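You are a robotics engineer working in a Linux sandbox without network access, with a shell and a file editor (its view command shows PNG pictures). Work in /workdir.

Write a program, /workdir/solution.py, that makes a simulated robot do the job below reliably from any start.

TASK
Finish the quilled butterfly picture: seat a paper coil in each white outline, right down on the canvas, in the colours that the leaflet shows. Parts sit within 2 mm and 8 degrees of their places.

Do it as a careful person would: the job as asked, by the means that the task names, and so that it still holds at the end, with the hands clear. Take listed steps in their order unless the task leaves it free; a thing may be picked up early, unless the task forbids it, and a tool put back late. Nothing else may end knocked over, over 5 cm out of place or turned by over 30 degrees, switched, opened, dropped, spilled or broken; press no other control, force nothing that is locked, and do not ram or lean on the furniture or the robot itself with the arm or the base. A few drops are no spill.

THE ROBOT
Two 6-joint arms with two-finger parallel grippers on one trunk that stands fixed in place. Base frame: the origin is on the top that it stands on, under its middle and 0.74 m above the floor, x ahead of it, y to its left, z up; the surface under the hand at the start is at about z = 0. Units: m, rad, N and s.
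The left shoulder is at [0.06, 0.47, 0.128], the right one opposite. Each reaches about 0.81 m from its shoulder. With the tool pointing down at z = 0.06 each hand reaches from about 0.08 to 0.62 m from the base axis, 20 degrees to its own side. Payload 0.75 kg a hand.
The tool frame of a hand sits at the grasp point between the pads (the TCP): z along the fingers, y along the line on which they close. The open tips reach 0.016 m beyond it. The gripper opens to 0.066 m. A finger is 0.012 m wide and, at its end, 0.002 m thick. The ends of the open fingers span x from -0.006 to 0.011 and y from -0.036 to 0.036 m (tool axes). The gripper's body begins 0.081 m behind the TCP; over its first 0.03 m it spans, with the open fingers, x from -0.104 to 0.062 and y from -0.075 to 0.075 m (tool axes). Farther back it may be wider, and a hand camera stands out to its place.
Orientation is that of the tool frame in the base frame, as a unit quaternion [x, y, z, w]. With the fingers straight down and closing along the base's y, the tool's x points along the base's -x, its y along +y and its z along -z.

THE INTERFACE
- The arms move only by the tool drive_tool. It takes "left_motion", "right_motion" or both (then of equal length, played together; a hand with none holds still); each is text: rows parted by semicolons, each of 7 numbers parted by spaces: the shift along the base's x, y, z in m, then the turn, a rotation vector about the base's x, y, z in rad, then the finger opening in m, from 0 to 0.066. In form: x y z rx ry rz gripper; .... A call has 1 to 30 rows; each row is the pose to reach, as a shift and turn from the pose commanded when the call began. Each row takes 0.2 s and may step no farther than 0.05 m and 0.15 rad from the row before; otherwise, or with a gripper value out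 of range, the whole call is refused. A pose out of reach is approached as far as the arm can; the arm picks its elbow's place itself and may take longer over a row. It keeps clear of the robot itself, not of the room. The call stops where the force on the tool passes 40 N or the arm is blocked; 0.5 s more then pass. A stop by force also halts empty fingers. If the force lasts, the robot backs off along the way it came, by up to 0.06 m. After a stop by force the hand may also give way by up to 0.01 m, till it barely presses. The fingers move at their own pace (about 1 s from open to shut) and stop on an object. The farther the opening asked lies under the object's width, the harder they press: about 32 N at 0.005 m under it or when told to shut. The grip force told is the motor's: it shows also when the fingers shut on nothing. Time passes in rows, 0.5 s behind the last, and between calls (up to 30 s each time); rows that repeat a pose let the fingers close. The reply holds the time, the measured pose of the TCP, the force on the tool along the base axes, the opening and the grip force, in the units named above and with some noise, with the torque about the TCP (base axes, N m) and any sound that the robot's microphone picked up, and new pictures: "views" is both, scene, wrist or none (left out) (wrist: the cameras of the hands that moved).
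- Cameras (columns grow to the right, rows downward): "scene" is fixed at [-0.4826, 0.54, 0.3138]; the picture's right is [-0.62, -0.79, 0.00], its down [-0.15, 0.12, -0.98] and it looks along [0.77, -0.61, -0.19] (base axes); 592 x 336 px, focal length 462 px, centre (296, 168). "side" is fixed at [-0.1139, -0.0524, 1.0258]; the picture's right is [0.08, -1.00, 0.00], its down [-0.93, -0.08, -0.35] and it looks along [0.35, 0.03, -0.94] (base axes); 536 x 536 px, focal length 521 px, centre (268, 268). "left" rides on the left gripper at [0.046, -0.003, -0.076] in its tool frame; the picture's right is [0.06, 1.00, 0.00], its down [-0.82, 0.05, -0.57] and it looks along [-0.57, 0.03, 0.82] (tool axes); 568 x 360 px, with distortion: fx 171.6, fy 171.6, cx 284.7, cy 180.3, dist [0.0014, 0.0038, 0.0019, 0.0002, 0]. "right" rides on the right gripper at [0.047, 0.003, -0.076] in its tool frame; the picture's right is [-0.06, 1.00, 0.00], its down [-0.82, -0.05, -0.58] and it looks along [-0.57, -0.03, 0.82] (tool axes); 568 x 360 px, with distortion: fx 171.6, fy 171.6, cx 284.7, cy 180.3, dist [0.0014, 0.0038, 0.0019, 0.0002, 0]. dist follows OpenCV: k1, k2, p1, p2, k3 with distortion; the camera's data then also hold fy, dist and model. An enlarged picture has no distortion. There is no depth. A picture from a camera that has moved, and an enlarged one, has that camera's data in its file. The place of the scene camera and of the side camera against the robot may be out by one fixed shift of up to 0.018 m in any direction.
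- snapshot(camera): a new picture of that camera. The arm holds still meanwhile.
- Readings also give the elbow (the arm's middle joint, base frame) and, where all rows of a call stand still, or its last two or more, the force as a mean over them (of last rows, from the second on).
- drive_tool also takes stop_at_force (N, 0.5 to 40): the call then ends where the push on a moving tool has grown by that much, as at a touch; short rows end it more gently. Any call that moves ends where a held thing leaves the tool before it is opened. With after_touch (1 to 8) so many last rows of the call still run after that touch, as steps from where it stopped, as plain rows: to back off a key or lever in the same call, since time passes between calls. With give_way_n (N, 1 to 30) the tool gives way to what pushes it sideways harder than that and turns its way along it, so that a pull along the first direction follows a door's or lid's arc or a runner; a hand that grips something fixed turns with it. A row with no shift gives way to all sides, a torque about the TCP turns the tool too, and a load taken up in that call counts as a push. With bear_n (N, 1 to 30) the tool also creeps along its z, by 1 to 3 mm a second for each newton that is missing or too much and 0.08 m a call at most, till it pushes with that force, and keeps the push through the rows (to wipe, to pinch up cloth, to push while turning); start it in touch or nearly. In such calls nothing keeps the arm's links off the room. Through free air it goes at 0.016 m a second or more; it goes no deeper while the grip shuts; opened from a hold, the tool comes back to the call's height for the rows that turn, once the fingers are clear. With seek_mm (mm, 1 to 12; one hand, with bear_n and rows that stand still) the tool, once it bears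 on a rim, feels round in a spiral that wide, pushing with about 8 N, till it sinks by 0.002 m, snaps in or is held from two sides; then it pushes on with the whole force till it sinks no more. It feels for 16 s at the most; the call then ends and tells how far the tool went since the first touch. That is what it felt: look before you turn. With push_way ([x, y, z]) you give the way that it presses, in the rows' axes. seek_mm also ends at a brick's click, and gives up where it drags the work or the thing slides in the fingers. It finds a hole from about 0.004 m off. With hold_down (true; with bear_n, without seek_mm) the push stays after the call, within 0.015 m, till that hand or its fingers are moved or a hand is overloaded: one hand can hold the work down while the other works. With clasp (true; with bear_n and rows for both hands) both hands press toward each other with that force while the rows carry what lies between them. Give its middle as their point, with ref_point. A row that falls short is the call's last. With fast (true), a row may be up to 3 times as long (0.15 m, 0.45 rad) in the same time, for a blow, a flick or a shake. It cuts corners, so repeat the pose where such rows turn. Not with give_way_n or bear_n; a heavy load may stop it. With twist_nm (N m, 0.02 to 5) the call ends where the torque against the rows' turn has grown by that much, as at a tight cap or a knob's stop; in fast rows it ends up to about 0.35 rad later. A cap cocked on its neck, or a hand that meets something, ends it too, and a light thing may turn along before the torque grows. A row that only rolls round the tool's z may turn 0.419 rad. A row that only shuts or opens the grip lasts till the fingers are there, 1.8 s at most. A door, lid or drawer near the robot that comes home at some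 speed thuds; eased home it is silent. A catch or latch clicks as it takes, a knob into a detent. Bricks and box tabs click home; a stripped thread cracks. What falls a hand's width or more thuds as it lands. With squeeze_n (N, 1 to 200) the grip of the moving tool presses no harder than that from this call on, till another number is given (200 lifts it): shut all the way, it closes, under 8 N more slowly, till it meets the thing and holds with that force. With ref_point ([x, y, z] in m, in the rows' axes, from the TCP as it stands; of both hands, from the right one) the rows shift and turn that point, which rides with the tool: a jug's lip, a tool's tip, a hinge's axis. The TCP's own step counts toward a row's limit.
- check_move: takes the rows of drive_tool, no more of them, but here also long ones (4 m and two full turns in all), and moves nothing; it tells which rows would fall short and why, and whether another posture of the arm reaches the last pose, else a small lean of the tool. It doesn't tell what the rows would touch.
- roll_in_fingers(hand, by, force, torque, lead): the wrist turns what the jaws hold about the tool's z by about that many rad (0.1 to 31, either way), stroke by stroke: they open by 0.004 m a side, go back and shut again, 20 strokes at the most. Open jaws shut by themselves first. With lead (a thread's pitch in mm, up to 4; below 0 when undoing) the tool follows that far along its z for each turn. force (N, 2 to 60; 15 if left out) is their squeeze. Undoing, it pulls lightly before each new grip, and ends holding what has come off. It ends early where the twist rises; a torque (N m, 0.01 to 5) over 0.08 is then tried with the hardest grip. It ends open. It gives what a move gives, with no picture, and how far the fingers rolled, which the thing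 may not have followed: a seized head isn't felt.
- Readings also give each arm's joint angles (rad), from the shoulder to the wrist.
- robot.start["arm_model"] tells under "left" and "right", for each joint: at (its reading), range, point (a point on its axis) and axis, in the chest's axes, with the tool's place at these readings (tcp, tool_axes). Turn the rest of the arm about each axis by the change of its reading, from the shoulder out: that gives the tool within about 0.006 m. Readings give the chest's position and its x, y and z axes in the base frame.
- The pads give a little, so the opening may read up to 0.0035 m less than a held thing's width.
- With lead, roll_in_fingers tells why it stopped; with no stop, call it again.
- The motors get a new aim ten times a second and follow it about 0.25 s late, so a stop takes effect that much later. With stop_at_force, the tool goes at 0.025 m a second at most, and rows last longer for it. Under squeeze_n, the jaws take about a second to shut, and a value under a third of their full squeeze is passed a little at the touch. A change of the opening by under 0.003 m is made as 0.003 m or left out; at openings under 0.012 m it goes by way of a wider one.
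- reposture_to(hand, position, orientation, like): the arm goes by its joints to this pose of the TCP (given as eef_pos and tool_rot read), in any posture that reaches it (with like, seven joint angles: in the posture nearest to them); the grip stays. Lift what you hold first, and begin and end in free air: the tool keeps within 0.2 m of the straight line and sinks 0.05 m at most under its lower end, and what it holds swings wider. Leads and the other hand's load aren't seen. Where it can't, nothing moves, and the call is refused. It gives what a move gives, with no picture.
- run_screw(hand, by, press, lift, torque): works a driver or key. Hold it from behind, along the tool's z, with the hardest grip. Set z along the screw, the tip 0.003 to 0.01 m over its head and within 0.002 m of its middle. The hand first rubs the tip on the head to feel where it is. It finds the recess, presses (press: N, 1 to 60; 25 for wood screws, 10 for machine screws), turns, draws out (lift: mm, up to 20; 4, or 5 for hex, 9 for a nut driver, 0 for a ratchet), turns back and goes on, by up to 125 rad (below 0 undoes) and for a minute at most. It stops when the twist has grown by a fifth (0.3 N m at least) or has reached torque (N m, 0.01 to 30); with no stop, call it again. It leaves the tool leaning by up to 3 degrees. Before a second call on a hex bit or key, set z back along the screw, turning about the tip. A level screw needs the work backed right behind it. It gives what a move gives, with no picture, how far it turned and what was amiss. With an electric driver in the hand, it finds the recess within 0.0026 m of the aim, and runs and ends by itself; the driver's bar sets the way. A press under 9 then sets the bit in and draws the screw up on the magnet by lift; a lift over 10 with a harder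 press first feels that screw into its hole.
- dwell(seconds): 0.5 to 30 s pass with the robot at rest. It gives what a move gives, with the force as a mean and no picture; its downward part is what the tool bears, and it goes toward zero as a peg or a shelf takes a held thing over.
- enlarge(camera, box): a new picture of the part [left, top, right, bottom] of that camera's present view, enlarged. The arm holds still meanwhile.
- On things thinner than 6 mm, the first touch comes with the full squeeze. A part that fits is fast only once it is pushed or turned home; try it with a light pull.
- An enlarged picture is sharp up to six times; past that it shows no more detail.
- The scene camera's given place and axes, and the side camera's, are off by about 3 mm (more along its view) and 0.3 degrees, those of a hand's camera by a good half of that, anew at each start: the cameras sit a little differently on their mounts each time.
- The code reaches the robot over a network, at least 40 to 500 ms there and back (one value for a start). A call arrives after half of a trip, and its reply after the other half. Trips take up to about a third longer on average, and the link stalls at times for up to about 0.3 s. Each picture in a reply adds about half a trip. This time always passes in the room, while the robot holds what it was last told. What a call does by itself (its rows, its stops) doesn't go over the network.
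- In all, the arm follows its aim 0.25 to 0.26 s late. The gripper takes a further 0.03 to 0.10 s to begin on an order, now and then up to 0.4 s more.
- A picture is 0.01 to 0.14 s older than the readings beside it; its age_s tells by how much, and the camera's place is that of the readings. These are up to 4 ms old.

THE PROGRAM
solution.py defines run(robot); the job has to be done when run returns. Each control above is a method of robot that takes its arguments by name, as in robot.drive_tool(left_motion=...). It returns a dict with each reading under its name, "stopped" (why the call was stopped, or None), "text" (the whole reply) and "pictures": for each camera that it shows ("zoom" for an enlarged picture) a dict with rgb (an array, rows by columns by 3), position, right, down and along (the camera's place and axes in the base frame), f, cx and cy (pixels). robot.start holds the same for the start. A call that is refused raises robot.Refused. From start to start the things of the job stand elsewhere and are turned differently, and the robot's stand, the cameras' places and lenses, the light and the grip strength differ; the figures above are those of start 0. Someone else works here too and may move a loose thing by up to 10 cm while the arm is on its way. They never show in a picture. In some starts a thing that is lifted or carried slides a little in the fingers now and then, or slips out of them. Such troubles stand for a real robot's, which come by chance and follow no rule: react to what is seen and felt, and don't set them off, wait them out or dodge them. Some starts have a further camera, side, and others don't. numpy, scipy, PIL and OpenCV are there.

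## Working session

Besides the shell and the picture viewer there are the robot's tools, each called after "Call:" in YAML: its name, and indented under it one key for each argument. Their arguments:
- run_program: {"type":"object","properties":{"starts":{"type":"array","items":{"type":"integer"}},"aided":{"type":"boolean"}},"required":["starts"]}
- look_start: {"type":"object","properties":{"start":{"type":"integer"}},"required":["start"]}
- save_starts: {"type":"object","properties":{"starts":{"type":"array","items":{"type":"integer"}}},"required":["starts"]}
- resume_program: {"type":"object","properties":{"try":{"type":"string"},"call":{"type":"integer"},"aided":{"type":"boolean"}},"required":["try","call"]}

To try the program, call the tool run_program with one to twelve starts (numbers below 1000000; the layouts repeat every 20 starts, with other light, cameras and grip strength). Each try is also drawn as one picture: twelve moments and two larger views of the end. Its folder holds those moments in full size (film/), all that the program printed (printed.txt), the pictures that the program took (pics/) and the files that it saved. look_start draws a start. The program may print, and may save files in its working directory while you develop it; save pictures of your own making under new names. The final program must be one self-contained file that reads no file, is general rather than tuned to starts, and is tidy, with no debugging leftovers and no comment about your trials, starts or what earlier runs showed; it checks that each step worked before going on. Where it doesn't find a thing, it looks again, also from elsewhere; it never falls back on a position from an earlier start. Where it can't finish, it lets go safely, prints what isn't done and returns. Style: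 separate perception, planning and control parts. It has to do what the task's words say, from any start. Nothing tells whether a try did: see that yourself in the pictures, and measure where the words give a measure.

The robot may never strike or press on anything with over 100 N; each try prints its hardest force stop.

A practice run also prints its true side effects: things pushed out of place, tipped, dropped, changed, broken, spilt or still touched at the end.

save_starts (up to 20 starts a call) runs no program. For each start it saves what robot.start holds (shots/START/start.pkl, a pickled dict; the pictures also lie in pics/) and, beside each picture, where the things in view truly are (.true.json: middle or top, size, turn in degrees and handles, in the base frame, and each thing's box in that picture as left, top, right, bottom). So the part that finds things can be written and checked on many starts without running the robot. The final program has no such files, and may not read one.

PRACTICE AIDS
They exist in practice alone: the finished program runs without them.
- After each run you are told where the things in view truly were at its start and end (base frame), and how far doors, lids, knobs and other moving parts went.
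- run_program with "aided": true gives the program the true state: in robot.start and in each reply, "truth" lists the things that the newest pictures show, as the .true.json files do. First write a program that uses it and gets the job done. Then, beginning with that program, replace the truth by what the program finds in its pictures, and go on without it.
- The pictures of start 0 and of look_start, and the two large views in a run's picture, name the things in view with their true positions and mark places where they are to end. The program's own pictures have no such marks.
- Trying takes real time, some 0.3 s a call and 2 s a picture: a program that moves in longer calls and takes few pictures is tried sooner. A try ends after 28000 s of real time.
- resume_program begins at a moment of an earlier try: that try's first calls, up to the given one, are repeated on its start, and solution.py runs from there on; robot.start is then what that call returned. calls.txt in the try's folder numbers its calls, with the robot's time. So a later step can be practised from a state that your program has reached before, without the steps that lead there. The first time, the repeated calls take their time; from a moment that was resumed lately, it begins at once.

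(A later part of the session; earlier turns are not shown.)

```bash
cd /workdir && sed -n 860,1300p solution.py
```

```text
def face_colour(view, kind, pose):
    """The colour of paper that comes nearest to what the view shows on the face of a coil at that pose."""
    points = carry(pose, SPIRALS[kind][0].grid[SPIRALS[kind][0].face])
    rgb = view.sample(view.rgb, points[None])[0, view.shows(points)].mean(0) + 3
    return min(PAPERS, key=lambda colour: colour_distance(rgb / rgb.sum(), PAPERS[colour]))


def fit_spiral(view, coil, spread):
    """The pose within the spread at which the view shows the coil best, either face up, after a score of up to 1."""
    def steps(limit, step):
        return step * np.arange(-int(limit / step), int(limit / step) + 1)

    kind, image = coil.kind, pale_lines(view, coil.middle)
    coarse = np.clip(image, -image.std(), image.std())
    yaws, tilts = steps(spread[5] if kind.symmetry else 0.0, 0.06), steps(spread[3], 0.12)
    guesses = [coil.pose @ rigid(kind.face, (roll, pitch, 0.0)) @ planar(0, 0, yaw) @ rigid(-kind.face) @ same
               for yaw in yaws for roll in tilts for pitch in tilts for same in kind.equivalents]
    best = (0.0, coil.pose)
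    for spiral in SPIRALS[kind]:
        _, pose = max((spiral.match(view, coarse, guess, spread[0]) for guess in guesses), key=lambda match: match[0])
        score, pose = spiral.refine(view, image, pose, np.r_[spread[:5], spread[5] if kind.symmetry else 1.0])
        if score > best[0] and face_colour(view, kind, pose) == coil.colour:
            turn = yaw_of(inverse(coil.pose) @ pose)
            unseen = turn - wrap(turn * kind.symmetry) / kind.symmetry if kind.symmetry else turn
            best = (score, pose @ planar(0, 0, -unseen))
        if best[0] > SURE_SCORE:
            break
    return best


def follow_coil(view, coil, *choices):
    """Updates the coil's pose and tells whether it was found. A later choice of spread has to fit clearly better."""
    needed, found = LEAST_SCORE, None
    for spread in choices:
        score, pose = fit_spiral(view, coil, spread)
        if score > needed:
            needed, found = score + 0.04, pose
        if score > SURE_SCORE:
            break
    if found is not None:
        coil.pose = found
    return found is not None


def foot_height(coil, goal):
    """How far the highest point of the coil's foot is above where the goal has the foot."""
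    return carry(inverse(goal) @ coil.pose, at_height(coil.kind.body.points, 0.0))[:, 2].max()


def looks_seated(view, coil, goal):
    """Whether the coil lies level on the canvas in its outline. One that rests on the wall is higher or tips."""
    face = carry(goal, coil.kind.face)
    aside = view.cast(view.project(carry(coil.pose, coil.kind.face)), face[2]) - face
    return norm(aside) < 2.5 * MM and tilt_of(inverse(goal) @ coil.pose) < 0.07 and foot_height(coil, goal) < 3.3 * MM


# ======================================================================================================
# Perception: the leaflet
# ======================================================================================================

def blue_print(view, canvas):
    """The border of the largest blue area other than the canvas, or None."""
    half = CANVAS_SIZE / 2
    slab = carry(canvas, box_corners((-half[0], half[0]), (-half[1], half[1]), (0.0, CANVAS_TOP)))
    shares = chroma(view.rgb)
    blue = (shares[..., 2] > shares[..., 0] + 0.06) & (shares[..., 1] > shares[..., 0]) & ~view.shadow([slab], 0.01)
    blue = cv2.morphologyEx((blue & ~view.fingers).astype(np.uint8), cv2.MORPH_OPEN, np.ones((3, 3), np.uint8))
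    borders = cv2.findContours(blue, cv2.RETR_EXTERNAL, cv2.CHAIN_APPROX_NONE)[0]
    border = max(borders, key=cv2.contourArea, default=None)
    return cv2.convexHull(border)[:, 0] if border is not None and cv2.contourArea(border) > 600 else None


def print_corners(view, border):
    """The four corners of the print, from its lower left one on and counter-clockwise, or None."""
    corners = cv2.approxPolyDP(border, 0.025 * cv2.arcLength(border, True), True)[:, 0].astype(np.float32)
    if len(corners) != 4 or cv2.contourArea(corners) < 0.94 * cv2.contourArea(border):
        return None
    if cv2.contourArea(corners, oriented=True) > 0:
        corners = corners[::-1]
    heights = unit(at_height((corners - view.centre) / view.focal, 1.0)) @ view.camera[2, :3]
    return np.roll(corners, -np.argmin(heights + np.roll(heights, -1)), 0)


def fit_leaflet(view, corners):
    """Where the leaflet stands on the table."""
    def misses(place):
        drawn = at_height(PRINT_SCALE * CANVAS_CORNERS, 0.0)
        return (view.project(carry(planar(*place) @ PRINT_POSE, drawn)) - corners).ravel()

    guess = view.cast(corners.mean(0), PRINT_POSE[2, 3])
    return planar(*least_squares(misses, (*guess[:2], -np.pi / 2), x_scale=(0.01, 0.01, 0.1)).x)


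def read_leaflet(view, border):
    """The leaflet's pose and the colour that it shows for each outline, or None if the print is not seen whole."""
    corners = print_corners(view, border)
    cut = cv2.dilate(np.pad(view.fingers[1:-1, 1:-1], 1, constant_values=True).astype(np.uint8), None)
    if corners is None or cut[border[:, 1], border[:, 0]].any():
        return None
    homography = cv2.getPerspectiveTransform(np.float32(CANVAS_CORNERS), corners)
    shares, colours = chroma(view.rgb), []
    for kind, pose in PATTERN:
        inside = carry(pose, at_height(0.3 * kind.body.points, 0.0))[None, :, :2]
        pixels = cv2.perspectiveTransform(inside, homography).astype(np.float32)
        shade = np.median(cv2.remap(shares, pixels[..., 0], pixels[..., 1], cv2.INTER_LINEAR)[0], 0)
        distances = {name: colour_distance(shade, shades) for name, shades in {**PAPERS, **GROUNDS}.items()}
        colours.append(min(distances, key=distances.get))
        if colours[-1] not in PAPERS or distances[colours[-1]] > 0.06:
            return None
    return fit_leaflet(view, corners), colours


# ======================================================================================================
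# What is known of the table
# ======================================================================================================

@dataclass(eq=False)
class Outline:
    kind: Kind
    pose: np.ndarray
    colour: str = None
    coil: Coil = None

    def takes(self, coil):
        return (coil.kind, coil.colour) == (self.kind, self.colour)


@dataclass
class Scene:
    calibration: Calibration
    outlines: list = field(default_factory=lambda: [Outline(kind, pose) for kind, pose in PATTERN])
    coils: list = field(default_factory=list)
    lost: list = field(default_factory=list)
    leaflet: np.ndarray = None

    def place_of(self, outline):
        return self.calibration.canvas @ outline.pose

    def wanted(self):
        return {(outline.kind, outline.colour) for outline in self.outlines}

    def seated(self):
        return [outline.coil for outline in self.outlines if outline.coil]

    def loose(self):
        return [coil for coil in self.coils if coil not in self.seated()]

    def open_outlines(self):
        return [outline for outline in self.outlines if not outline.coil]

    def lacking(self):
        """The open outlines for which no coil is known."""
        spare, lacking = self.loose(), []
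        for outline in self.open_outlines():
            coil = next((coil for coil in spare if outline.takes(coil)), None)
            spare.remove(coil) if coil else lacking.append(outline)
        return lacking

    def lose(self, coil):
        if coil in self.coils:
            self.coils.remove(coil)
        self.lost.append(coil)

    def losses(self, coil):
        """How often a coil like this one was missed at its place."""
        return sum(lost.colour == coil.colour and norm(lost.middle - coil.middle) < 0.015 for lost in self.lost)

    def is_covered(self, outline, spare):
        """Whether a loose coil other than the spared one lies in the way of the outline."""
        rim = carry(self.place_of(outline), at_height(outline.kind.body.points, 0.0))
        return any(coil.distance(rim).min() < 1 * MM for coil in self.loose() if coil is not spare)

    def is_on_table(self, point):
        """Whether a coil can lie at that point, since things farther off may have the colours of the paper too."""
        local = carry(inverse(self.calibration.canvas), point)
        return norm(local[:2]) < WORK_RADIUS and local[1] < BACK_ROW[:, 1].min()

    def screens(self):
        return [] if self.leaflet is None else [carry(self.leaflet, LEAFLET_CORNERS)]

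    def tops(self):
        """The parts of the coils that rise over the walls of the outlines."""
        parts = [(coil, np.clip(WALL_TOP + 3 * MM - coil.pose[2, 3], 0.0, COIL_HEIGHT)) for coil in self.coils]
        return [carry(coil.pose, Prism(coil.kind.body.points, None, foot, COIL_HEIGHT).corners()) for coil, foot in parts]

    def update(self, view):
        """Takes in the coils that the view shows, and forgets loose ones that are no longer where they were.

        At a place where a coil was missed before, it takes a closer look than this to believe in one."""
        confirmed = []
        for seen in find_coils(view, self.wanted(), self.ground, self.screens()):
            known = next((coil for coil in self.coils if (coil.kind, coil.colour) == (seen.kind, seen.colour)
                          and norm(coil.middle - seen.middle) < 0.022), None)
            if known is None and self.is_on_table(seen.middle) and not self.losses(seen):
                self.coils.append(seen)
            elif known in self.loose() and seen.doubt < 1.5 * known.doubt:
                known.pose, known.doubt = seen.pose, seen.doubt
            confirmed.append(known or seen)
        for coil in self.loose():
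            if (coil not in confirmed and view.pixel_size(coil.middle) < 1.2 * MM and view.shows(coil.corners()).all()
                    and not shows_paper(view, coil)):
                self.coils.remove(coil)

    def unknown_patches(self, view, colour):
        """The patches of that colour which no known coil explains."""
        known = self.screens() + [coil.corners() for coil in self.coils if coil.colour == colour]
        paper = (likeness_to(view, colour) > 0.2) | (orange_glare(view) & (colour == 'orange'))
        patches = find_patches(view, paper & ~view.fingers & ~view.shadow(known, 2 * MM), self.ground)
        return [patch for patch in patches if self.is_on_table(patch.point) and patch.is_solid()]

    def strays(self, view):
        """What may be lacking coils in the view, though they do not show their usual shape."""
        strays = [Coil(kind, colour, pose_about(kind, patch.point))
                  for kind, colour in {(outline.kind, outline.colour) for outline in self.lacking()}
                  for patch in self.unknown_patches(view, colour)]
        return [stray for stray in strays if self.losses(stray) < 4]

    def take_in(self, stray, above, aside):
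        """Enters a stray, lying flat or toppled, if two close views show a body there. Tells whether they do."""
        patches = [min(self.unknown_patches(view, stray.colour), key=lambda patch: norm(patch.point - stray.middle),
                       default=None) for view in (above, aside)]
        pose = triangulate(stray.kind, *patches) if all(patches) else None
        if pose is None:
            return False
        ground = self.ground(replace(stray, pose=pose).middle)
        if not -5.5 * MM < pose[2, 3] - ground < 2 * COIL_HEIGHT:
            return False
        stray.pose = levelled(pose, ground + STANDING_RISE) if pose[2, 3] - ground < 8 * MM else pose
        stray.failures = self.losses(stray)
        stray.toppled = not self.locate(aside, stray)
        self.coils.append(stray)
        return True

    def locate(self, view, coil):
        """Updates a loose coil from a close view, and tells whether the view shows it.

        It may have been turned, or have tipped on a wall. Seen too flat for its spiral, it is known by its edges."""
        seen = replace(coil)
        if not follow_coil(view, seen, spreads(8 * MM, 1 * MM, SLIGHT_TILT, 0.19),
                           spreads(0.02, 2 * MM, SLIGHT_TILT, np.pi), spreads(0.012, 5 * MM, 0.37, 0.37)):
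            if unit(view.eye - coil.middle)[2] > 0.57:
                return False
            alike = [other.corners() for other in self.coils if other is not coil and other.colour == coil.colour]
            fit = fit_coil(view, coil, spreads(6 * MM, 0.5 * MM, 0.005, 0.15), 6 * MM, alike)
            if fit is None:
                return False
            seen.pose = fit.pose
        if any(norm(other.middle - seen.middle) < 0.012 for other in self.coils if other is not coil):
            return False
        coil.pose = seen.pose if tilt_of(seen.pose) > 0.12 else levelled(seen.pose, seen.middle[2] - COIL_HEIGHT / 2)
        coil.doubt, coil.toppled = 0.0, False
        return True

    def canvas_in(self, view, expected):
        """The canvas as this view shows it, since it has play in its frame and the calibration is not exact."""
        fit = fit_canvas(view, expected, spreads(1.5 * MM, 1 * MM, 0.004, 0.004), 2.5 * MM, self.tops(), 12)
        return fit.pose if fit else expected

    def check_seat(self, view, canvas, outline, coil):
        """Enters the coil as seated if the view, in which the canvas has that pose, shows it so. Tells whether it does."""
        goal = canvas @ outline.pose
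        seen = replace(coil, pose=goal)
        if not (follow_coil(view, seen, spreads(4 * MM, 3 * MM, SLIGHT_TILT, 0.05)) and looks_seated(view, seen, goal)):
            return False
        outline.coil, coil.pose = coil, self.place_of(outline)
        return True

    def ground(self, point):
        """The height of the table, the frame or the canvas under the point."""
        canvas = self.calibration.canvas
        beyond = (np.abs(carry(inverse(canvas), point)[:2]) - CANVAS_SIZE / 2).max()
        return canvas[2, 3] + (CANVAS_TOP if beyond < 0 else FRAME_TOP if beyond < FRAME_WIDTH else 0.0)

    def fixtures(self):
        """The canvas and its frame, the back of the table and the leaflet as solids."""
        if not any(self.calibration.sightings.values()):
            return []
        half, outer = CANVAS_SIZE / 2, CANVAS_SIZE / 2 + FRAME_WIDTH
        boxes = [box_corners((-half[0], half[0]), (-half[1], half[1]), (0.0, CANVAS_TOP)),
                 box_corners((-outer[0], outer[0]), (-outer[1], outer[1]), (0.0, FRAME_TOP)), BACK_ROW, BACK_WALL]
        solids = [solid(carry(self.calibration.canvas, box)) for box in boxes]
        return solids + ([] if self.leaflet is None else [solid(carry(self.leaflet, LEAFLET_CORNERS))])

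    def free_spots(self, coil):
        """Places on the table or on the bare canvas with room for the coil and the fingers, from the middle out."""
        spots = table_grid((0.1, -0.35), (0.5, 0.35), 0.01, 0.0).reshape(-1, 3)
        local = carry(inverse(self.calibration.canvas), spots)[:, :2]
        beyond = (np.abs(local) - CANVAS_SIZE / 2).max(1)
        walls = norm(local[:, None] - np.vstack([WALLS.points[::4], TRIMMINGS])).min(1)
        radius = 0.05 if coil.toppled else norm(coil.kind.body.points).max() + 4 * MM
        spots[:, 2] = np.where(beyond < 0, CANVAS_TOP, 0.0) + self.calibration.canvas[2, 3] * (beyond < 0)
        free = np.where(beyond < 0, (walls > radius) & (beyond < -0.02), beyond > FRAME_WIDTH + radius)
        for faces in self.fixtures()[2:]:
            free &= distance_to(faces, spots) > radius + 0.01
        for other in self.coils:
            if other is not coil:
                free &= other.distance(spots + (0, 0, 0.005)) > radius + 0.006
        chosen = []
        for spot in spots[free][np.argsort(norm(spots[free, :2] - (0.27, 0.0)))]:
            if len(chosen) < 24 and all(norm(spot - other) > 0.045 for other in chosen):
                chosen.append(spot)
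        return chosen


# ======================================================================================================
# Planning: what is in the way, and which postures are good
# ======================================================================================================

def solid(corners):
    """The faces of the convex hull of the corners, as rows of outward normal and offset."""
    return np.unique(ConvexHull(corners).equations.round(6), axis=0)


def post(foot, top, radius):
    ring = radius * at_height(heading(np.arange(10) * np.pi / 5), 0.0)
    return solid(np.vstack([ring + foot, ring + top]))


def distance_to(faces, points):
    return (points @ faces[:, :3].T + faces[:, 3]).max(-1)


def along_edges(corners, count):
    """Points on the closed line through the corners."""
    corners = np.array(corners, float)
    return np.linspace(corners, np.roll(corners, -1, 0), count, endpoint=False).reshape(-1, 3)


TRUNK = [post((0, 0, -0.01), (0, 0, 0.085), 0.05), post((0, 0, 0.07), (-0.1, 0, 0.5), 0.028)]
HAND_BODY = np.vstack([
    along_edges([(-0.03, -0.075, -0.081), (0.03, -0.075, -0.081), (0.03, 0.075, -0.081), (-0.03, 0.075, -0.081)], 5),
    along_edges([(-0.104, -0.025, -0.085), (-0.06, -0.025, -0.081), (-0.06, 0.025, -0.081), (-0.104, 0.025, -0.085)], 2),
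    box_corners((0.04,), (-0.016, 0.0, 0.016), (-0.066,)), box_corners((0.062,), (-0.016, 0.0, 0.016), (-0.075, -0.11)),
    box_corners((-0.03, 0.03), (-0.075, 0.075), (-0.111,)), box_corners((-0.104,), (-0.025, 0.025), (-0.14,)),
    box_corners((-0.04, 0.04), (-0.04, 0.04), (-0.16, -0.23))])
FINGER = np.vstack([np.linspace((x0, y0, TIP_LENGTH), (x1, y1, -0.058), 7)
                    for x0, x1 in ((-0.005, -0.024), (0.007, 0.026)) for y0, y1 in ((0.0, 0.0), (0.002, 0.034))])
# The robot stops a hand short of its arm's foot: points of the hand, and how near to that foot each may come.
GUARDED = np.array([(0.002, 0.005, 0.009), (0.001, 0.005, -0.047), (-0.003, 0.065, -0.134), (-0.011, 0.0, -0.148)])
GUARD_DISTANCES = np.array([0.12, 0.144, 0.152, 0.191])
ARM_FOOT_HEIGHT = 0.042
SWING_LIMITS = np.radians([-64.0, 76.2])
FOREARM_RADIUS = 0.04
TRAVEL_HEIGHT = 0.048
NO_WAY = 1e3


class Space:
    """Judges true postures of the arms against what stands on the table."""

    def __init__(self, scene, calibration):
        self.scene, self.calibration = scene, calibration

    def clearance(self, hand, q, opening, spare=None):
        """The least distance of the fingers, and of the rest of the hand and the forearm, from anything."""
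        chain = self.calibration.chains[hand]
        tool, joints, _ = chain.frames(q)
        half = np.broadcast_to(opening, q.shape[:-1])[..., None, None] / 2 * (0, 1, 0)
        fingers = carry(tool, np.concatenate([FINGER + half, (FINGER + half) * (1, -1, 1)], -2))
        forearm = np.moveaxis(np.linspace(joints[..., 4, :], joints[..., 2, :], 6)[:4], 0, -2)
        points = np.concatenate([fingers, carry(tool, HAND_BODY), forearm], -2)
        x, y = chain.shoulder[:2]
        mount = [post((x, y, -0.01), (x, y, 0.012), 0.115), post((x, y, 0.0), (x, y, 0.2), 0.068)]
        distance = points[..., 2].copy()
        for faces in TRUNK + mount + self.scene.fixtures():
            distance = np.minimum(distance, distance_to(faces, points))
        for coil in self.scene.coils:
            if coil is not spare:
                near = norm(points - coil.pose[:3, 3]) < 0.06
                distance[near] = np.minimum(distance[near], coil.distance(points[near]))
        distance[..., -4:] -= FOREARM_RADIUS
        return distance[..., :2 * len(FINGER)].min(-1), distance[..., 2 * len(FINGER):].min(-1)

    def strain(self, hand, q, slack=0.0):
        """A cost that grows toward the joints' limits and toward the stretched elbow and wrist."""
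        chain = self.calibration.chains[hand]
        read = q - self.calibration.offsets(hand)
        room = np.minimum(read - chain.limits[:, 0], chain.limits[:, 1] - read)
        room[..., 0] = 8 * np.minimum(read[..., 0] - SWING_LIMITS[0], SWING_LIMITS[1] - read[..., 0]) + 0.08
        room[..., 2] = np.minimum(room[..., 2], read[..., 2] - 0.5)
        room[..., 4] = np.minimum(room[..., 4], read[..., 4] - 0.2)
        return np.where(room.min(-1) > 0.08 - slack, (np.clip(1 - room / 0.35, 0, 1) ** 2).sum(-1), NO_WAY)

    def crowding(self, hand, q, opening):
        """A cost that grows toward the places at which the robot stops the hand short of the foot of its arm."""
        chain = self.calibration.chains[hand]
        foot = carry(inverse(chain.tool(q - self.calibration.offsets(hand))), [(*chain.shoulder[:2], ARM_FOOT_HEIGHT)])
        foot[..., 1] = np.abs(foot[..., 1])
        points = GUARDED + np.asarray(opening)[..., None, None] / 2 * np.outer((1, 1, 0, 0), (0, 1, 0))
        room = (norm(points - foot) - GUARD_DISTANCES).min(-1)
        return np.where(room > -8 * MM, 12 * np.clip(1 - room / 0.02, 0, None) ** 2, NO_WAY)

    def rate(self, hand, poses, opening, spare=None, margin=0.0, slack=0.0):
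        """The posture for each tool pose, and its cost. margin asks for more room, slack for less from the limits."""
        q, reached = self.calibration.chains[hand].solve(poses)
        cost = np.where(reached, self.strain(hand, q, slack) + self.crowding(hand, q, opening), NO_WAY)
        fit = cost < NO_WAY
        fingers, body = self.clearance(hand, q[fit], np.broadcast_to(opening, fit.shape)[fit], spare)
        cost[fit] += np.where((fingers > 1 * MM + margin) & (body > 3 * MM + margin),
                              4 * np.clip(1 - (body - margin) / 0.02, 0, 1) ** 2, NO_WAY)
        return q, cost

    def sweep(self, hand, first, last, count=10):
        """Postures from first to last, with the tool's height and its distance from the shoulder running evenly."""
        chain = self.calibration.chains[hand]
        q = np.linspace(first, last, count)
        tools = chain.tool(q)
        arms = tools[:, :2, 3] - chain.shoulder[:2]
        tools[:, :2, 3] = chain.shoulder[:2] + unit(arms) * np.linspace(norm(arms[0]), norm(arms[-1]), count)[:, None]
        tools[:, 2, 3] = np.linspace(tools[0, 2, 3], tools[-1, 2, 3], count)
        even, reached = chain.solve(tools, q)
        good = reached.all() and (self.strain(hand, even[1:-1]) < NO_WAY).all()
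        return even if good else q

    def route(self, hand, first, last, opening, spare=None):
        """Postures that lead clear of everything from first to last, as well as can be."""
        chain = self.calibration.chains[hand]
        side = np.sign(chain.shoulder[1])
        hub = chain.solve(hand_pose(np.array([0.25, 0.22 * side, 0.13]), 0.0))[0]
        hub[5] = (first[5] + last[5]) / 2

        def lifted(q, height):
            above, reached = chain.solve(raised(chain.tool(q), height), q)
            return above if reached else q

        ends = np.minimum(*self.clearance(hand, np.array([first, last]), opening, spare))
        wanted, best = min(0.015, ends.min() - 2 * MM), (-np.inf, None)
        for height, via in ((0.0, []), (0.03, []), (0.08, []), (0.0, [hub]), (0.06, [hub])):
            stops = [first] + ([lifted(first, height)] + via + [lifted(last, height)] if height else via) + [last]
            way = np.vstack([self.sweep(hand, a, b, int(np.abs(a - b).max() / 0.12) + 3)[1:]
                             for a, b in zip(stops, stops[1:])])
            clear = np.minimum(*self.clearance(hand, way, opening, spare)).min()
            if clear >= wanted and (self.crowding(hand, way, opening) < NO_WAY).all():
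                return way
            best = max(best, (clear, way), key=lambda option: option[0])
        return best[1] if best[0] > 0 else None

    def viewpoints(self, hand, point, distance, yaw=None, lean=0.0, opening=FULL_OPENING, near=None):
        """Postures, best first, from which the hand camera sees the point clear of the fingers."""
```

```bash
cd /workdir && sed -n 1300,1740p solution.py
```

```text
        """Postures, best first, from which the hand camera sees the point clear of the fingers."""
        yaws, leans = (grid.ravel() for grid in np.meshgrid(np.arange(-12, 12) * np.pi / 12, np.arange(-3, 9) * 0.15))
        sight = self.calibration.mount(hand)[:3, 3] + distance * np.array([-np.sin(0.11), 0.0, np.cos(0.11)])
        poses = np.array([hand_pose(point, *turn) for turn in zip(yaws, leans)]) @ rigid(-sight)
        q, cost = self.rate(hand, poses, opening, margin=0.02)
        cost += 6 * (leans - lean) ** 2
        if yaw is not None:
            cost += 2 * wrap(yaws - yaw) ** 2
        if near is not None:
            cost += 0.1 * np.abs(q - near).max(-1)
        return [q[i] for i in np.argsort(cost)[:5] if cost[i] < NO_WAY]


# ======================================================================================================
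# Planning: grasps, and which coil goes where
# ======================================================================================================

@dataclass(eq=False)
class Grasp:
    """A way to hold a coil: the tool's pose in the coil's frame, and the opening that clears the coil."""
    grip: np.ndarray
    opening: float
    cost: float


def make_grasp(kind, yaw, lean, tip_height, cost, centred=False):
    """The pads meet the coil where it is widest, or at its middle; the fingers end tip_height over its foot."""
    middle = np.array([kind.centre if centred else 0.0, 0.0, 0.0])
    grip = hand_pose(middle, yaw, lean) @ rigid((-0.001 - 0.005 * np.sin(lean), 0.0, 3.5 * MM - TIP_LENGTH))
    grip = raised(grip, tip_height - carry(grip, FINGER)[:, 2].min())
    span = 2 * np.abs(carry(inverse(grip), kind.body.corners())[:, 1]).max()
    return Grasp(grip, min(span + 0.013, FULL_OPENING), cost + 5 * lean ** 2)


def seating_grasps(kind):
    """Grasps that leave the lower half of the coil free to enter its outline."""
    leans = (-0.5, -0.4, -0.3, -0.15, 0.0, 0.15, 0.3, 0.4, 0.5)
    across = (0.0, np.pi) if kind.symmetry else np.arange(8) * np.pi / 4
    grasps = [make_grasp(kind, yaw, lean, 8.5 * MM, 0.0) for yaw in across for lean in leans]
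    if kind.symmetry:
        grasps += [make_grasp(kind, yaw, lean, 8.5 * MM, 5.0, True) for yaw in (-np.pi / 2, np.pi / 2) for lean in leans]
    return grasps


def fetching_grasps(kind):
    """Grasps that only have to bring a coil to a better place. Askew ones turn the coil as they close."""
    leans = np.r_[-0.6:0.61:0.15, 0.68:1.01:0.04]
    if not kind.symmetry:
        return [make_grasp(kind, yaw, lean, 5.5 * MM, 0.0) for yaw in np.arange(12) * np.pi / 6 for lean in leans]
    askew = np.arange(-4, 5) * (0.1 if kind is LEAF else 0.19)
    return ([make_grasp(kind, side + turn, lean, 5.5 * MM, 8 * turn ** 2 * (3 if kind is LEAF else 1))
             for side in (0.0, np.pi) for turn in askew for lean in leans]
            + [make_grasp(kind, side + turn, lean, 5.5 * MM, 3.0 + 20 * turn ** 2, True)
               for side in (-np.pi / 2, np.pi / 2) for turn in (-0.15, 0.0, 0.15) for lean in leans])


def righting_grasps(kind):
    """Grasps across a toppled coil. The high and the narrow ones reach it between other coils."""
    grasps = [make_grasp(kind, yaw, lean, height * MM, 0.5 * (height - 5.5), True)
              for yaw in (0.0, np.pi) for lean in np.arange(-4, 7) * 0.15 for height in (5.5, 9.0, 12.5, 16.0)]
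    return grasps + [replace(grasp, opening=COIL_HEIGHT + 8 * MM, cost=grasp.cost + 2) for grasp in grasps]


RIGHTING_GRASPS = {kind: righting_grasps(kind) for kind in KINDS}
SEATING_GRASPS = {kind: seating_grasps(kind) for kind in KINDS}
FETCHING_GRASPS = {kind: fetching_grasps(kind) for kind in KINDS}


@dataclass
class Move:
    """One hand takes a coil and sets it down at the goal, which is an outline or a place on the way to it."""
    cost: float
    coil: object
    hand: str
    grasp: Grasp
    goal: np.ndarray
    outline: object = None


class Planner:
    RELAY_COST = 2.0

    def __init__(self, scene, space):
        self.scene, self.space = scene, space
        self.setbacks = {hand: [] for hand in HANDS}

    def avoid(self, hand, tool):
        """Makes tool poses like this one, at which something went wrong, cost more from now on."""
        self.setbacks[hand].append(tool)

    def costs(self, hand, grasps, poses, coil, release=False):
        """The cost of each grasp (rows) on the coil at each pose (columns), with room to rise from it."""
        tools = poses[None] @ np.array([grasp.grip for grasp in grasps])[:, None]
        openings = np.array([grasp.opening - release * 0.005 for grasp in grasps])[:, None]
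        q, cost = self.space.rate(hand, tools, openings, coil)
        fit = cost < NO_WAY
        if fit.any():
            for tool in self.setbacks[hand]:
                change = offset(tool, tools[fit])
                cost[fit] += 5 * np.exp(-(norm(change[:, :3]) / 0.02) ** 2 - (norm(change[:, 3:]) / 0.3) ** 2)
            tools[..., 2, 3] += np.maximum(TRAVEL_HEIGHT - poses[:, 2, 3], 0.02)
            above, reached = self.space.calibration.chains[hand].solve(tools[fit], q[fit])
            cost[fit] += np.where(reached, 0.5 * self.space.strain(hand, above), NO_WAY)
        return np.where(cost < NO_WAY / 2, cost, NO_WAY)

    def seatings(self, coil, outline):
        """For each hand, the cost of each seating grasp at the outline and the pose in which it seats the coil."""
        goals = self.scene.place_of(outline) @ coil.kind.equivalents
        grasps = SEATING_GRASPS[coil.kind]
        table = {}
        for hand in HANDS:
            cost = self.costs(hand, grasps, goals, coil, release=True)
            table[hand] = (cost.min(1) + [grasp.cost for grasp in grasps], goals[cost.argmin(1)])
        return table

    def direct_moves(self, coil, outline):
        grasps = SEATING_GRASPS[coil.kind]
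        moves = []
        for hand, (seat, goals) in self.seatings(coil, outline).items():
            cost = seat + self.costs(hand, grasps, coil.pose[None], coil)[:, 0]
            moves += [Move(cost[i], coil, hand, grasps[i], goals[i], outline) for i in np.flatnonzero(cost < NO_WAY)]
        return sorted(moves, key=lambda move: move.cost)

    def free_poses(self, coil):
        """Poses at which the coil can be put down; where no place is free, it can stay at its own."""
        own = (*coil.pose[:2, 3], self.scene.ground(coil.middle))
        return np.array([planar(x, y, yaw, z) for x, y, z in self.scene.free_spots(coil) or [own]
                         for yaw in np.arange(12) * np.pi / 6])

    def relay_moves(self, coil, outline):
        """Moves to a free place from which the coil can be seated, or failing that, to one nearer the middle."""
        poses = self.free_poses(coil)
        onward = 30 + 50 * norm(poses[:, :2, 3] - (0.27, 0.0))
        for hand, (seat, _) in self.seatings(coil, outline).items():
            best = [i for i in np.argsort(seat)[:4] if seat[i] < NO_WAY]
            if best:
                again = self.costs(hand, [SEATING_GRASPS[coil.kind][i] for i in best], poses, coil)
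                onward = np.minimum(onward, (again + seat[best, None]).min(0))
        grasps = (RIGHTING_GRASPS if coil.toppled else FETCHING_GRASPS)[coil.kind]
        moves = []
        for hand in HANDS:
            take = self.costs(hand, grasps, coil.pose[None], coil)[:, 0] + [grasp.cost for grasp in grasps]
            best = [i for i in np.argsort(take)[:6] if take[i] < NO_WAY]
            if best:
                cost = self.costs(hand, [grasps[i] for i in best], poses, coil, release=True) + take[best, None]
                cost += onward + self.RELAY_COST + 10 * poses[:, 2, 3] + norm(poses[:, :2, 3] - coil.pose[:2, 3])
                moves += [Move(row.min(), coil, hand, grasps[i], poses[row.argmin()])
                          for i, row in zip(best, cost) if row.min() < NO_WAY]
        return moves

    def resting_place(self, hand, grasp, coil):
        """A free place near the held coil at which the hand can put it down, or None."""
        poses = self.free_poses(coil)
        cost = self.costs(hand, [grasp], poses, coil, release=True)[0]
        cost += 10 * poses[:, 2, 3] + 5 * norm(poses[:, :2, 3] - coil.pose[:2, 3])
        return poses[cost.argmin()] if cost.min() < NO_WAY else None

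    def next_move(self, coils, outlines):
        """Pairs coils with outlines and gives the best move for the pair that is easiest now, or None."""
        direct = {(i, j): [] if coil.toppled else self.direct_moves(coil, outline)
                  for i, coil in enumerate(coils) for j, outline in enumerate(outlines)
                  if outline.takes(coil) and not self.scene.is_covered(outline, coil)}
        costs = np.full((len(coils), len(outlines)), NO_WAY)
        for (i, j), moves in direct.items():
            costs[i, j] = min(moves[0].cost if moves else NO_WAY, self.RELAY_COST + 1) + 10 * coils[i].failures
        pairs = [pair for pair in zip(*linear_sum_assignment(costs)) if pair in direct]
        for i, j in sorted(pairs, key=lambda pair: costs[pair] - 20 * coils[pair[0]].toppled):
            moves = direct[i, j]
            if not moves or moves[0].cost > self.RELAY_COST:
                moves = moves + self.relay_moves(coils[i], outlines[j])
            if moves:
                return min(moves, key=lambda move: move.cost)
        return None


# ======================================================================================================
# Control: one arm
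# ======================================================================================================

def pose_read(reply, hand):
    return rigid(reply[hand + '_eef_pos'], Rotation.from_quat(reply[hand + '_tool_rot']).as_rotvec())


class Arm:
    """Moves one arm by joint angles as its motors read them. The aim is what the motors are told."""
    SAG = np.array([0.0, 3.3, 2.2, 0.0, 0.0, 0.0]) * 1e-3
    PLAY = np.array([2.0, 8.0, 4.0, 2.5, 4.0, 3.0]) * 1e-3
    PLAY_PER_LOAD = np.array([0.0, 1.5, 1.2, 0.0, 0.0, 0.0]) * 1e-3
    SQUEEZE = 20.0

    def __init__(self, robot, hand, calibration):
        self.robot, self.hand, self.calibration = robot, hand, calibration
        self.chain = calibration.chains[hand]
        self.opening = FULL_OPENING
        self.read(robot.start)
        self.aim, self.adrift = self.q, False
        self.lens = robot.start['pictures'][hand]

    def read(self, reply):
        angles = np.array(reply[self.hand + '_joint angles'])[self.chain.used]
        self.q = self.chain.solve(pose_read(reply, self.hand), angles)[0]
        self.gap = reply[self.hand + '_finger_gap']
        self.reply = reply
        return reply

    @property
    def offsets(self):
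        return self.calibration.offsets(self.hand)

    @property
    def tool(self):
        return self.chain.tool(self.q + self.offsets)

    def angles_for(self, pose, near=None):
        return self.chain.solve(pose, (self.q if near is None else near) + self.offsets)[0] - self.offsets

    def lag(self, q, way):
        """How far the aim has to lie beyond q for joints that move that way."""
        load = self.chain.gravity(q)
        return -self.SAG * load + way * (self.PLAY + self.PLAY_PER_LOAD * np.abs(load))

    def reposture(self, aim):
        """Goes to an aim by the joints; unlike rows, this does not build on the aim before."""
        pose = self.chain.tool(aim)
        like = np.zeros(self.chain.count)
        like[self.chain.used] = aim
        self.read(self.robot.reposture_to(hand=self.hand, position=pose[:3, 3].tolist(), like=like.tolist(),
                                          orientation=Rotation.from_matrix(pose[:3, :3]).as_quat().tolist()))
        self.aim = aim

    def regain_aim(self):
        """After a call that was cut short the aim is not known exactly, until a reposture sets it anew."""
        self.aim = self.q + self.lag(self.q, 0)
        with suppress(self.robot.Refused):
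            self.reposture(self.aim)
            self.adrift = False

    def play(self, aims, opening=None, **options):
        """Runs through the aims, one row each, and tells whether it got to the last."""
        self.opening = self.opening if opening is None else opening
        aims, cut = np.array(aims), False
        while len(aims) and not cut:
            rows = offset(self.chain.tool(self.aim), self.chain.tool(aims[:30]))
            rows = rows[:max(1, np.argmax(np.r_[norm(rows[:, 3:]) > 2.0, True]))]
            text = ';'.join(' '.join('%.5f' % value for value in (*row, self.opening)) for row in rows)
            self.read(self.robot.drive_tool(**{self.hand + '_motion': text}, views='none', **options))
            self.aim, aims = aims[len(rows) - 1], aims[len(rows):]
            cut = bool(self.reply['stopped']) or 'out of reach' in self.reply['text']
        self.adrift = self.adrift or cut
        if self.adrift:
            self.regain_aim()
        return not cut

    def rows_to(self, aims, step=0.04):
        """The way through the aims, cut into rows that are short enough."""
        rows, last = [], self.aim
        for aim in aims:
            way = offset(self.chain.tool(np.linspace(last, aim, 9)[:-1]), self.chain.tool(np.linspace(last, aim, 9)[1:]))
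            count = int(8 * max(norm(way[:, :3]).max() / step, norm(way[:, 3:]).max() / 0.12)) + 1
            rows += list(np.linspace(last, aim, count + 1)[1:])
            last = aim
        return rows

    def follow(self, postures, step=0.04, opening=None, **options):
        """Runs through the postures, with sag and play allowed for."""
        postures = np.array(postures)
        ways = np.clip(np.diff(np.vstack([self.q, postures]), axis=0) / 0.004, -1, 1)
        return self.play(self.rows_to(postures + self.lag(postures, ways), step), opening, **options)

    def go(self, goal, **options):
        """Takes the tool along a short straight line."""
        tool, postures = self.tool, [self.q]
        for part in (1 / 3, 2 / 3, 1.0):
            postures.append(self.angles_for(nudged(tool, part * offset(tool, goal), tool[:3, 3]), postures[-1]))
        return self.follow(postures[1:], **options)

    def shift(self, step):
        """Shifts the aim without turning it. The joints follow this most truly where they keep their direction."""
        parts = np.linspace(0, 1, int(norm(step) / 0.005) + 2)[1:]
        poses = np.array([rigid(part * step) for part in parts]) @ self.chain.tool(self.aim)
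        return self.play(self.chain.solve(poses, self.aim)[0])

    def rise(self, height):
        return self.go(raised(self.tool, height))

    def grip(self, opening):
        self.play([self.aim] * 2, opening, squeeze_n=self.SQUEEZE)

    def look(self, point, width):
        """A view of the point that is about that wide there."""
        local = carry(inverse(self.tool @ self.calibration.mount(self.hand)), point)
        scale, whole = self.lens['f'] / max(local[2], 0.02), np.flip(self.lens['rgb'].shape[:2])
        size = whole * np.clip(scale * width / whole[0], 1 / 6, 1.0)
        corner = np.clip((self.lens['cx'], self.lens['cy']) + scale * local[:2] - size / 2, 0, whole - size)
        box = np.round(np.r_[corner, corner + size]).astype(int).tolist()
        picture = self.robot.enlarge(camera=self.hand, box=box)['pictures']['zoom']
        return self.calibration.view(self.hand, picture, self.q, self.gap)


# ======================================================================================================
# Control: both arms, and looking round
# ======================================================================================================

SIDES = {'left': 1, 'right': -1}
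# Distance, turn toward the arm's own side and lean of the views on which an arm is calibrated.
CALIBRATION_VIEWS = ((0.3, 0.0, 0.0), (0.2, -0.9, 0.0), (0.17, -2.0, 0.0), (0.17, -1.4, 0.45), (0.17, -0.3, 0.4),
                     (0.16, 0.8, 0.0))


class Unfinished(Exception):
    """The job cannot go on."""


def hand_for(point):
    return 'left' if point[1] > 0 else 'right'


class Bench:
    """Moves the arms about the table, one at a time, and finds out what stands where."""
    MOST_SEARCH_VIEWS = 120

    def __init__(self, robot):
        start = robot.start
        self.calibration = Calibration(
            {hand: Chain(start, hand) for hand in HANDS},
            {hand: inverse(pose_read(start, hand)) @ camera_pose(start['pictures'][hand]) for hand in HANDS})
        self.scene = Scene(self.calibration)
        self.space = Space(self.scene, self.calibration)
        self.arms = {hand: Arm(robot, hand, self.calibration) for hand in HANDS}
        self.active = None
        self.views_left = self.MOST_SEARCH_VIEWS

    def rest(self, arm):
        return arm.chain.solve(hand_pose(np.array([0.28, 0.42 * SIDES[arm.hand], 0.21]), 0.0))[0]

    def clear_the_middle(self):
        for arm in self.arms.values():
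            arm.reposture(self.rest(arm))

    def park(self):
        if self.active:
            self.travel(self.active, self.rest(self.active), FULL_OPENING)
        self.active = None

    def use(self, hand):
        if self.active is not self.arms[hand]:
            self.park()
        self.active = self.arms[hand]
        return self.active

    def travel(self, arm, q, opening=None, spare=None):
        """Takes the arm to the true posture by a clear way, and tells whether it got there."""
        way = self.space.route(arm.hand, arm.q + arm.offsets, q, arm.opening, spare)
        if way is None:
            return False
        return arm.follow(way - arm.offsets, opening=opening)

    def look_at(self, hand, point, distance, width, yaw=None, lean=0.0):
        """A view of the point from that distance, or None if the hand cannot get to one."""
        arm, point = self.use(hand), np.array(point, float)
        for q in self.space.viewpoints(hand, point, distance, yaw, lean, near=arm.q)[:2]:
            if self.travel(arm, q, FULL_OPENING):
                return arm.look(point, width)
        return None

    def find_canvas(self):
        """Looks along the middle of the table until most of the pattern is in one view."""
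        for hand, x in ((hand, x) for x in (0.26, 0.18, 0.36) for hand in HANDS):
            point = np.array([x, 0.0, CANVAS_TOP])
            for _ in range(2):
                view = self.look_at(hand, point, 0.35, 0.6, 0.0)
                fit = view and sight_canvas(view, None)
                if not fit:
                    break
                if fit.share > 0.93 and view.shows(carry(fit.pose, at_height(WALLS.points, WALL_TOP))).mean() > 0.7:
                    self.calibration.add(view, fit)
                    return
                point = carry(fit.pose, (0.0, 0.0, CANVAS_TOP))
        raise Unfinished('the canvas was not found')

    def find_leaflet(self):
        """Reads the colours off the leaflet behind the canvas, and gives the view that showed it."""
        for hand, distance in ((hand, distance) for distance in (0.5, 0.56) for hand in HANDS):
            if not self.calibration.sightings[hand]:
                self.sight(hand, *CALIBRATION_VIEWS[0])
            point = self.calibration.canvas[:3, 3] + (0.31, 0.03, 0.12)
            for _ in range(3):
                view = self.look_at(hand, point, distance, 0.9, -0.5 * SIDES[hand], 0.7)
                border = blue_print(view, self.calibration.canvas) if view else None
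                if border is None:
                    break
                reading = read_leaflet(view, border)
                if reading:
                    self.scene.leaflet = reading[0]
                    for outline, colour in zip(self.scene.outlines, reading[1]):
                        outline.colour = colour
                    return view
                point = view.cast((border.min(0) + border.max(0)) / 2, point[2])
        raise Unfinished('the leaflet could not be read')

    def sight(self, hand, distance, turn, lean):
        """Adds a view of the canvas to the calibration, and tells whether it was a good one."""
        point = self.calibration.canvas[:3, 3] + (0.0, 0.02 * SIDES[hand], CANVAS_TOP)
        view = self.look_at(hand, point, distance, 1.55 * distance, turn * SIDES[hand], lean)
        fit = view and sight_canvas(view, self.calibration.canvas)
        if not fit or fit.share < 0.9:
            return False
        self.calibration.add(view, fit)
        return True

    def calibrate(self, hand):
        good = 0
        for stance in 2 * CALIBRATION_VIEWS:
            good += self.sight(hand, *stance)
            if good == len(CALIBRATION_VIEWS):
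                break
        if good < 3:
            raise Unfinished('the %s arm could not be calibrated' % hand)

    def survey(self, hand):
        """Views of the hand's half of the table."""
        views = [self.look_at(hand, (x, y * SIDES[hand], 0.0), 0.32, 0.66, 0.0)
                 for x, y in ((0.42, 0.25), (0.28, 0.25), (0.14, 0.25), (0.0, 0.2))]
        return [view for view in views if view]

    def prepare(self):
        """Finds the canvas, reads the leaflet, calibrates both arms and looks for the coils."""
        self.clear_the_middle()
        self.find_canvas()
        leaflet_view, views = self.find_leaflet(), []
        for hand in sorted(HANDS, key=lambda hand: hand != leaflet_view.hand):
            self.calibrate(hand)
            view = self.calibration.renew(leaflet_view)
            self.scene.leaflet = fit_leaflet(view, print_corners(view, blue_print(view, self.calibration.canvas)))
            views += self.survey(hand)
        for view in views:
            self.scene.update(self.calibration.renew(view))

    def close_up(self, point, lean=0.45):
        """A close view of the point, by the hand in use if it can get one; else None."""
        first = self.active.hand if self.active else hand_for(point)
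```

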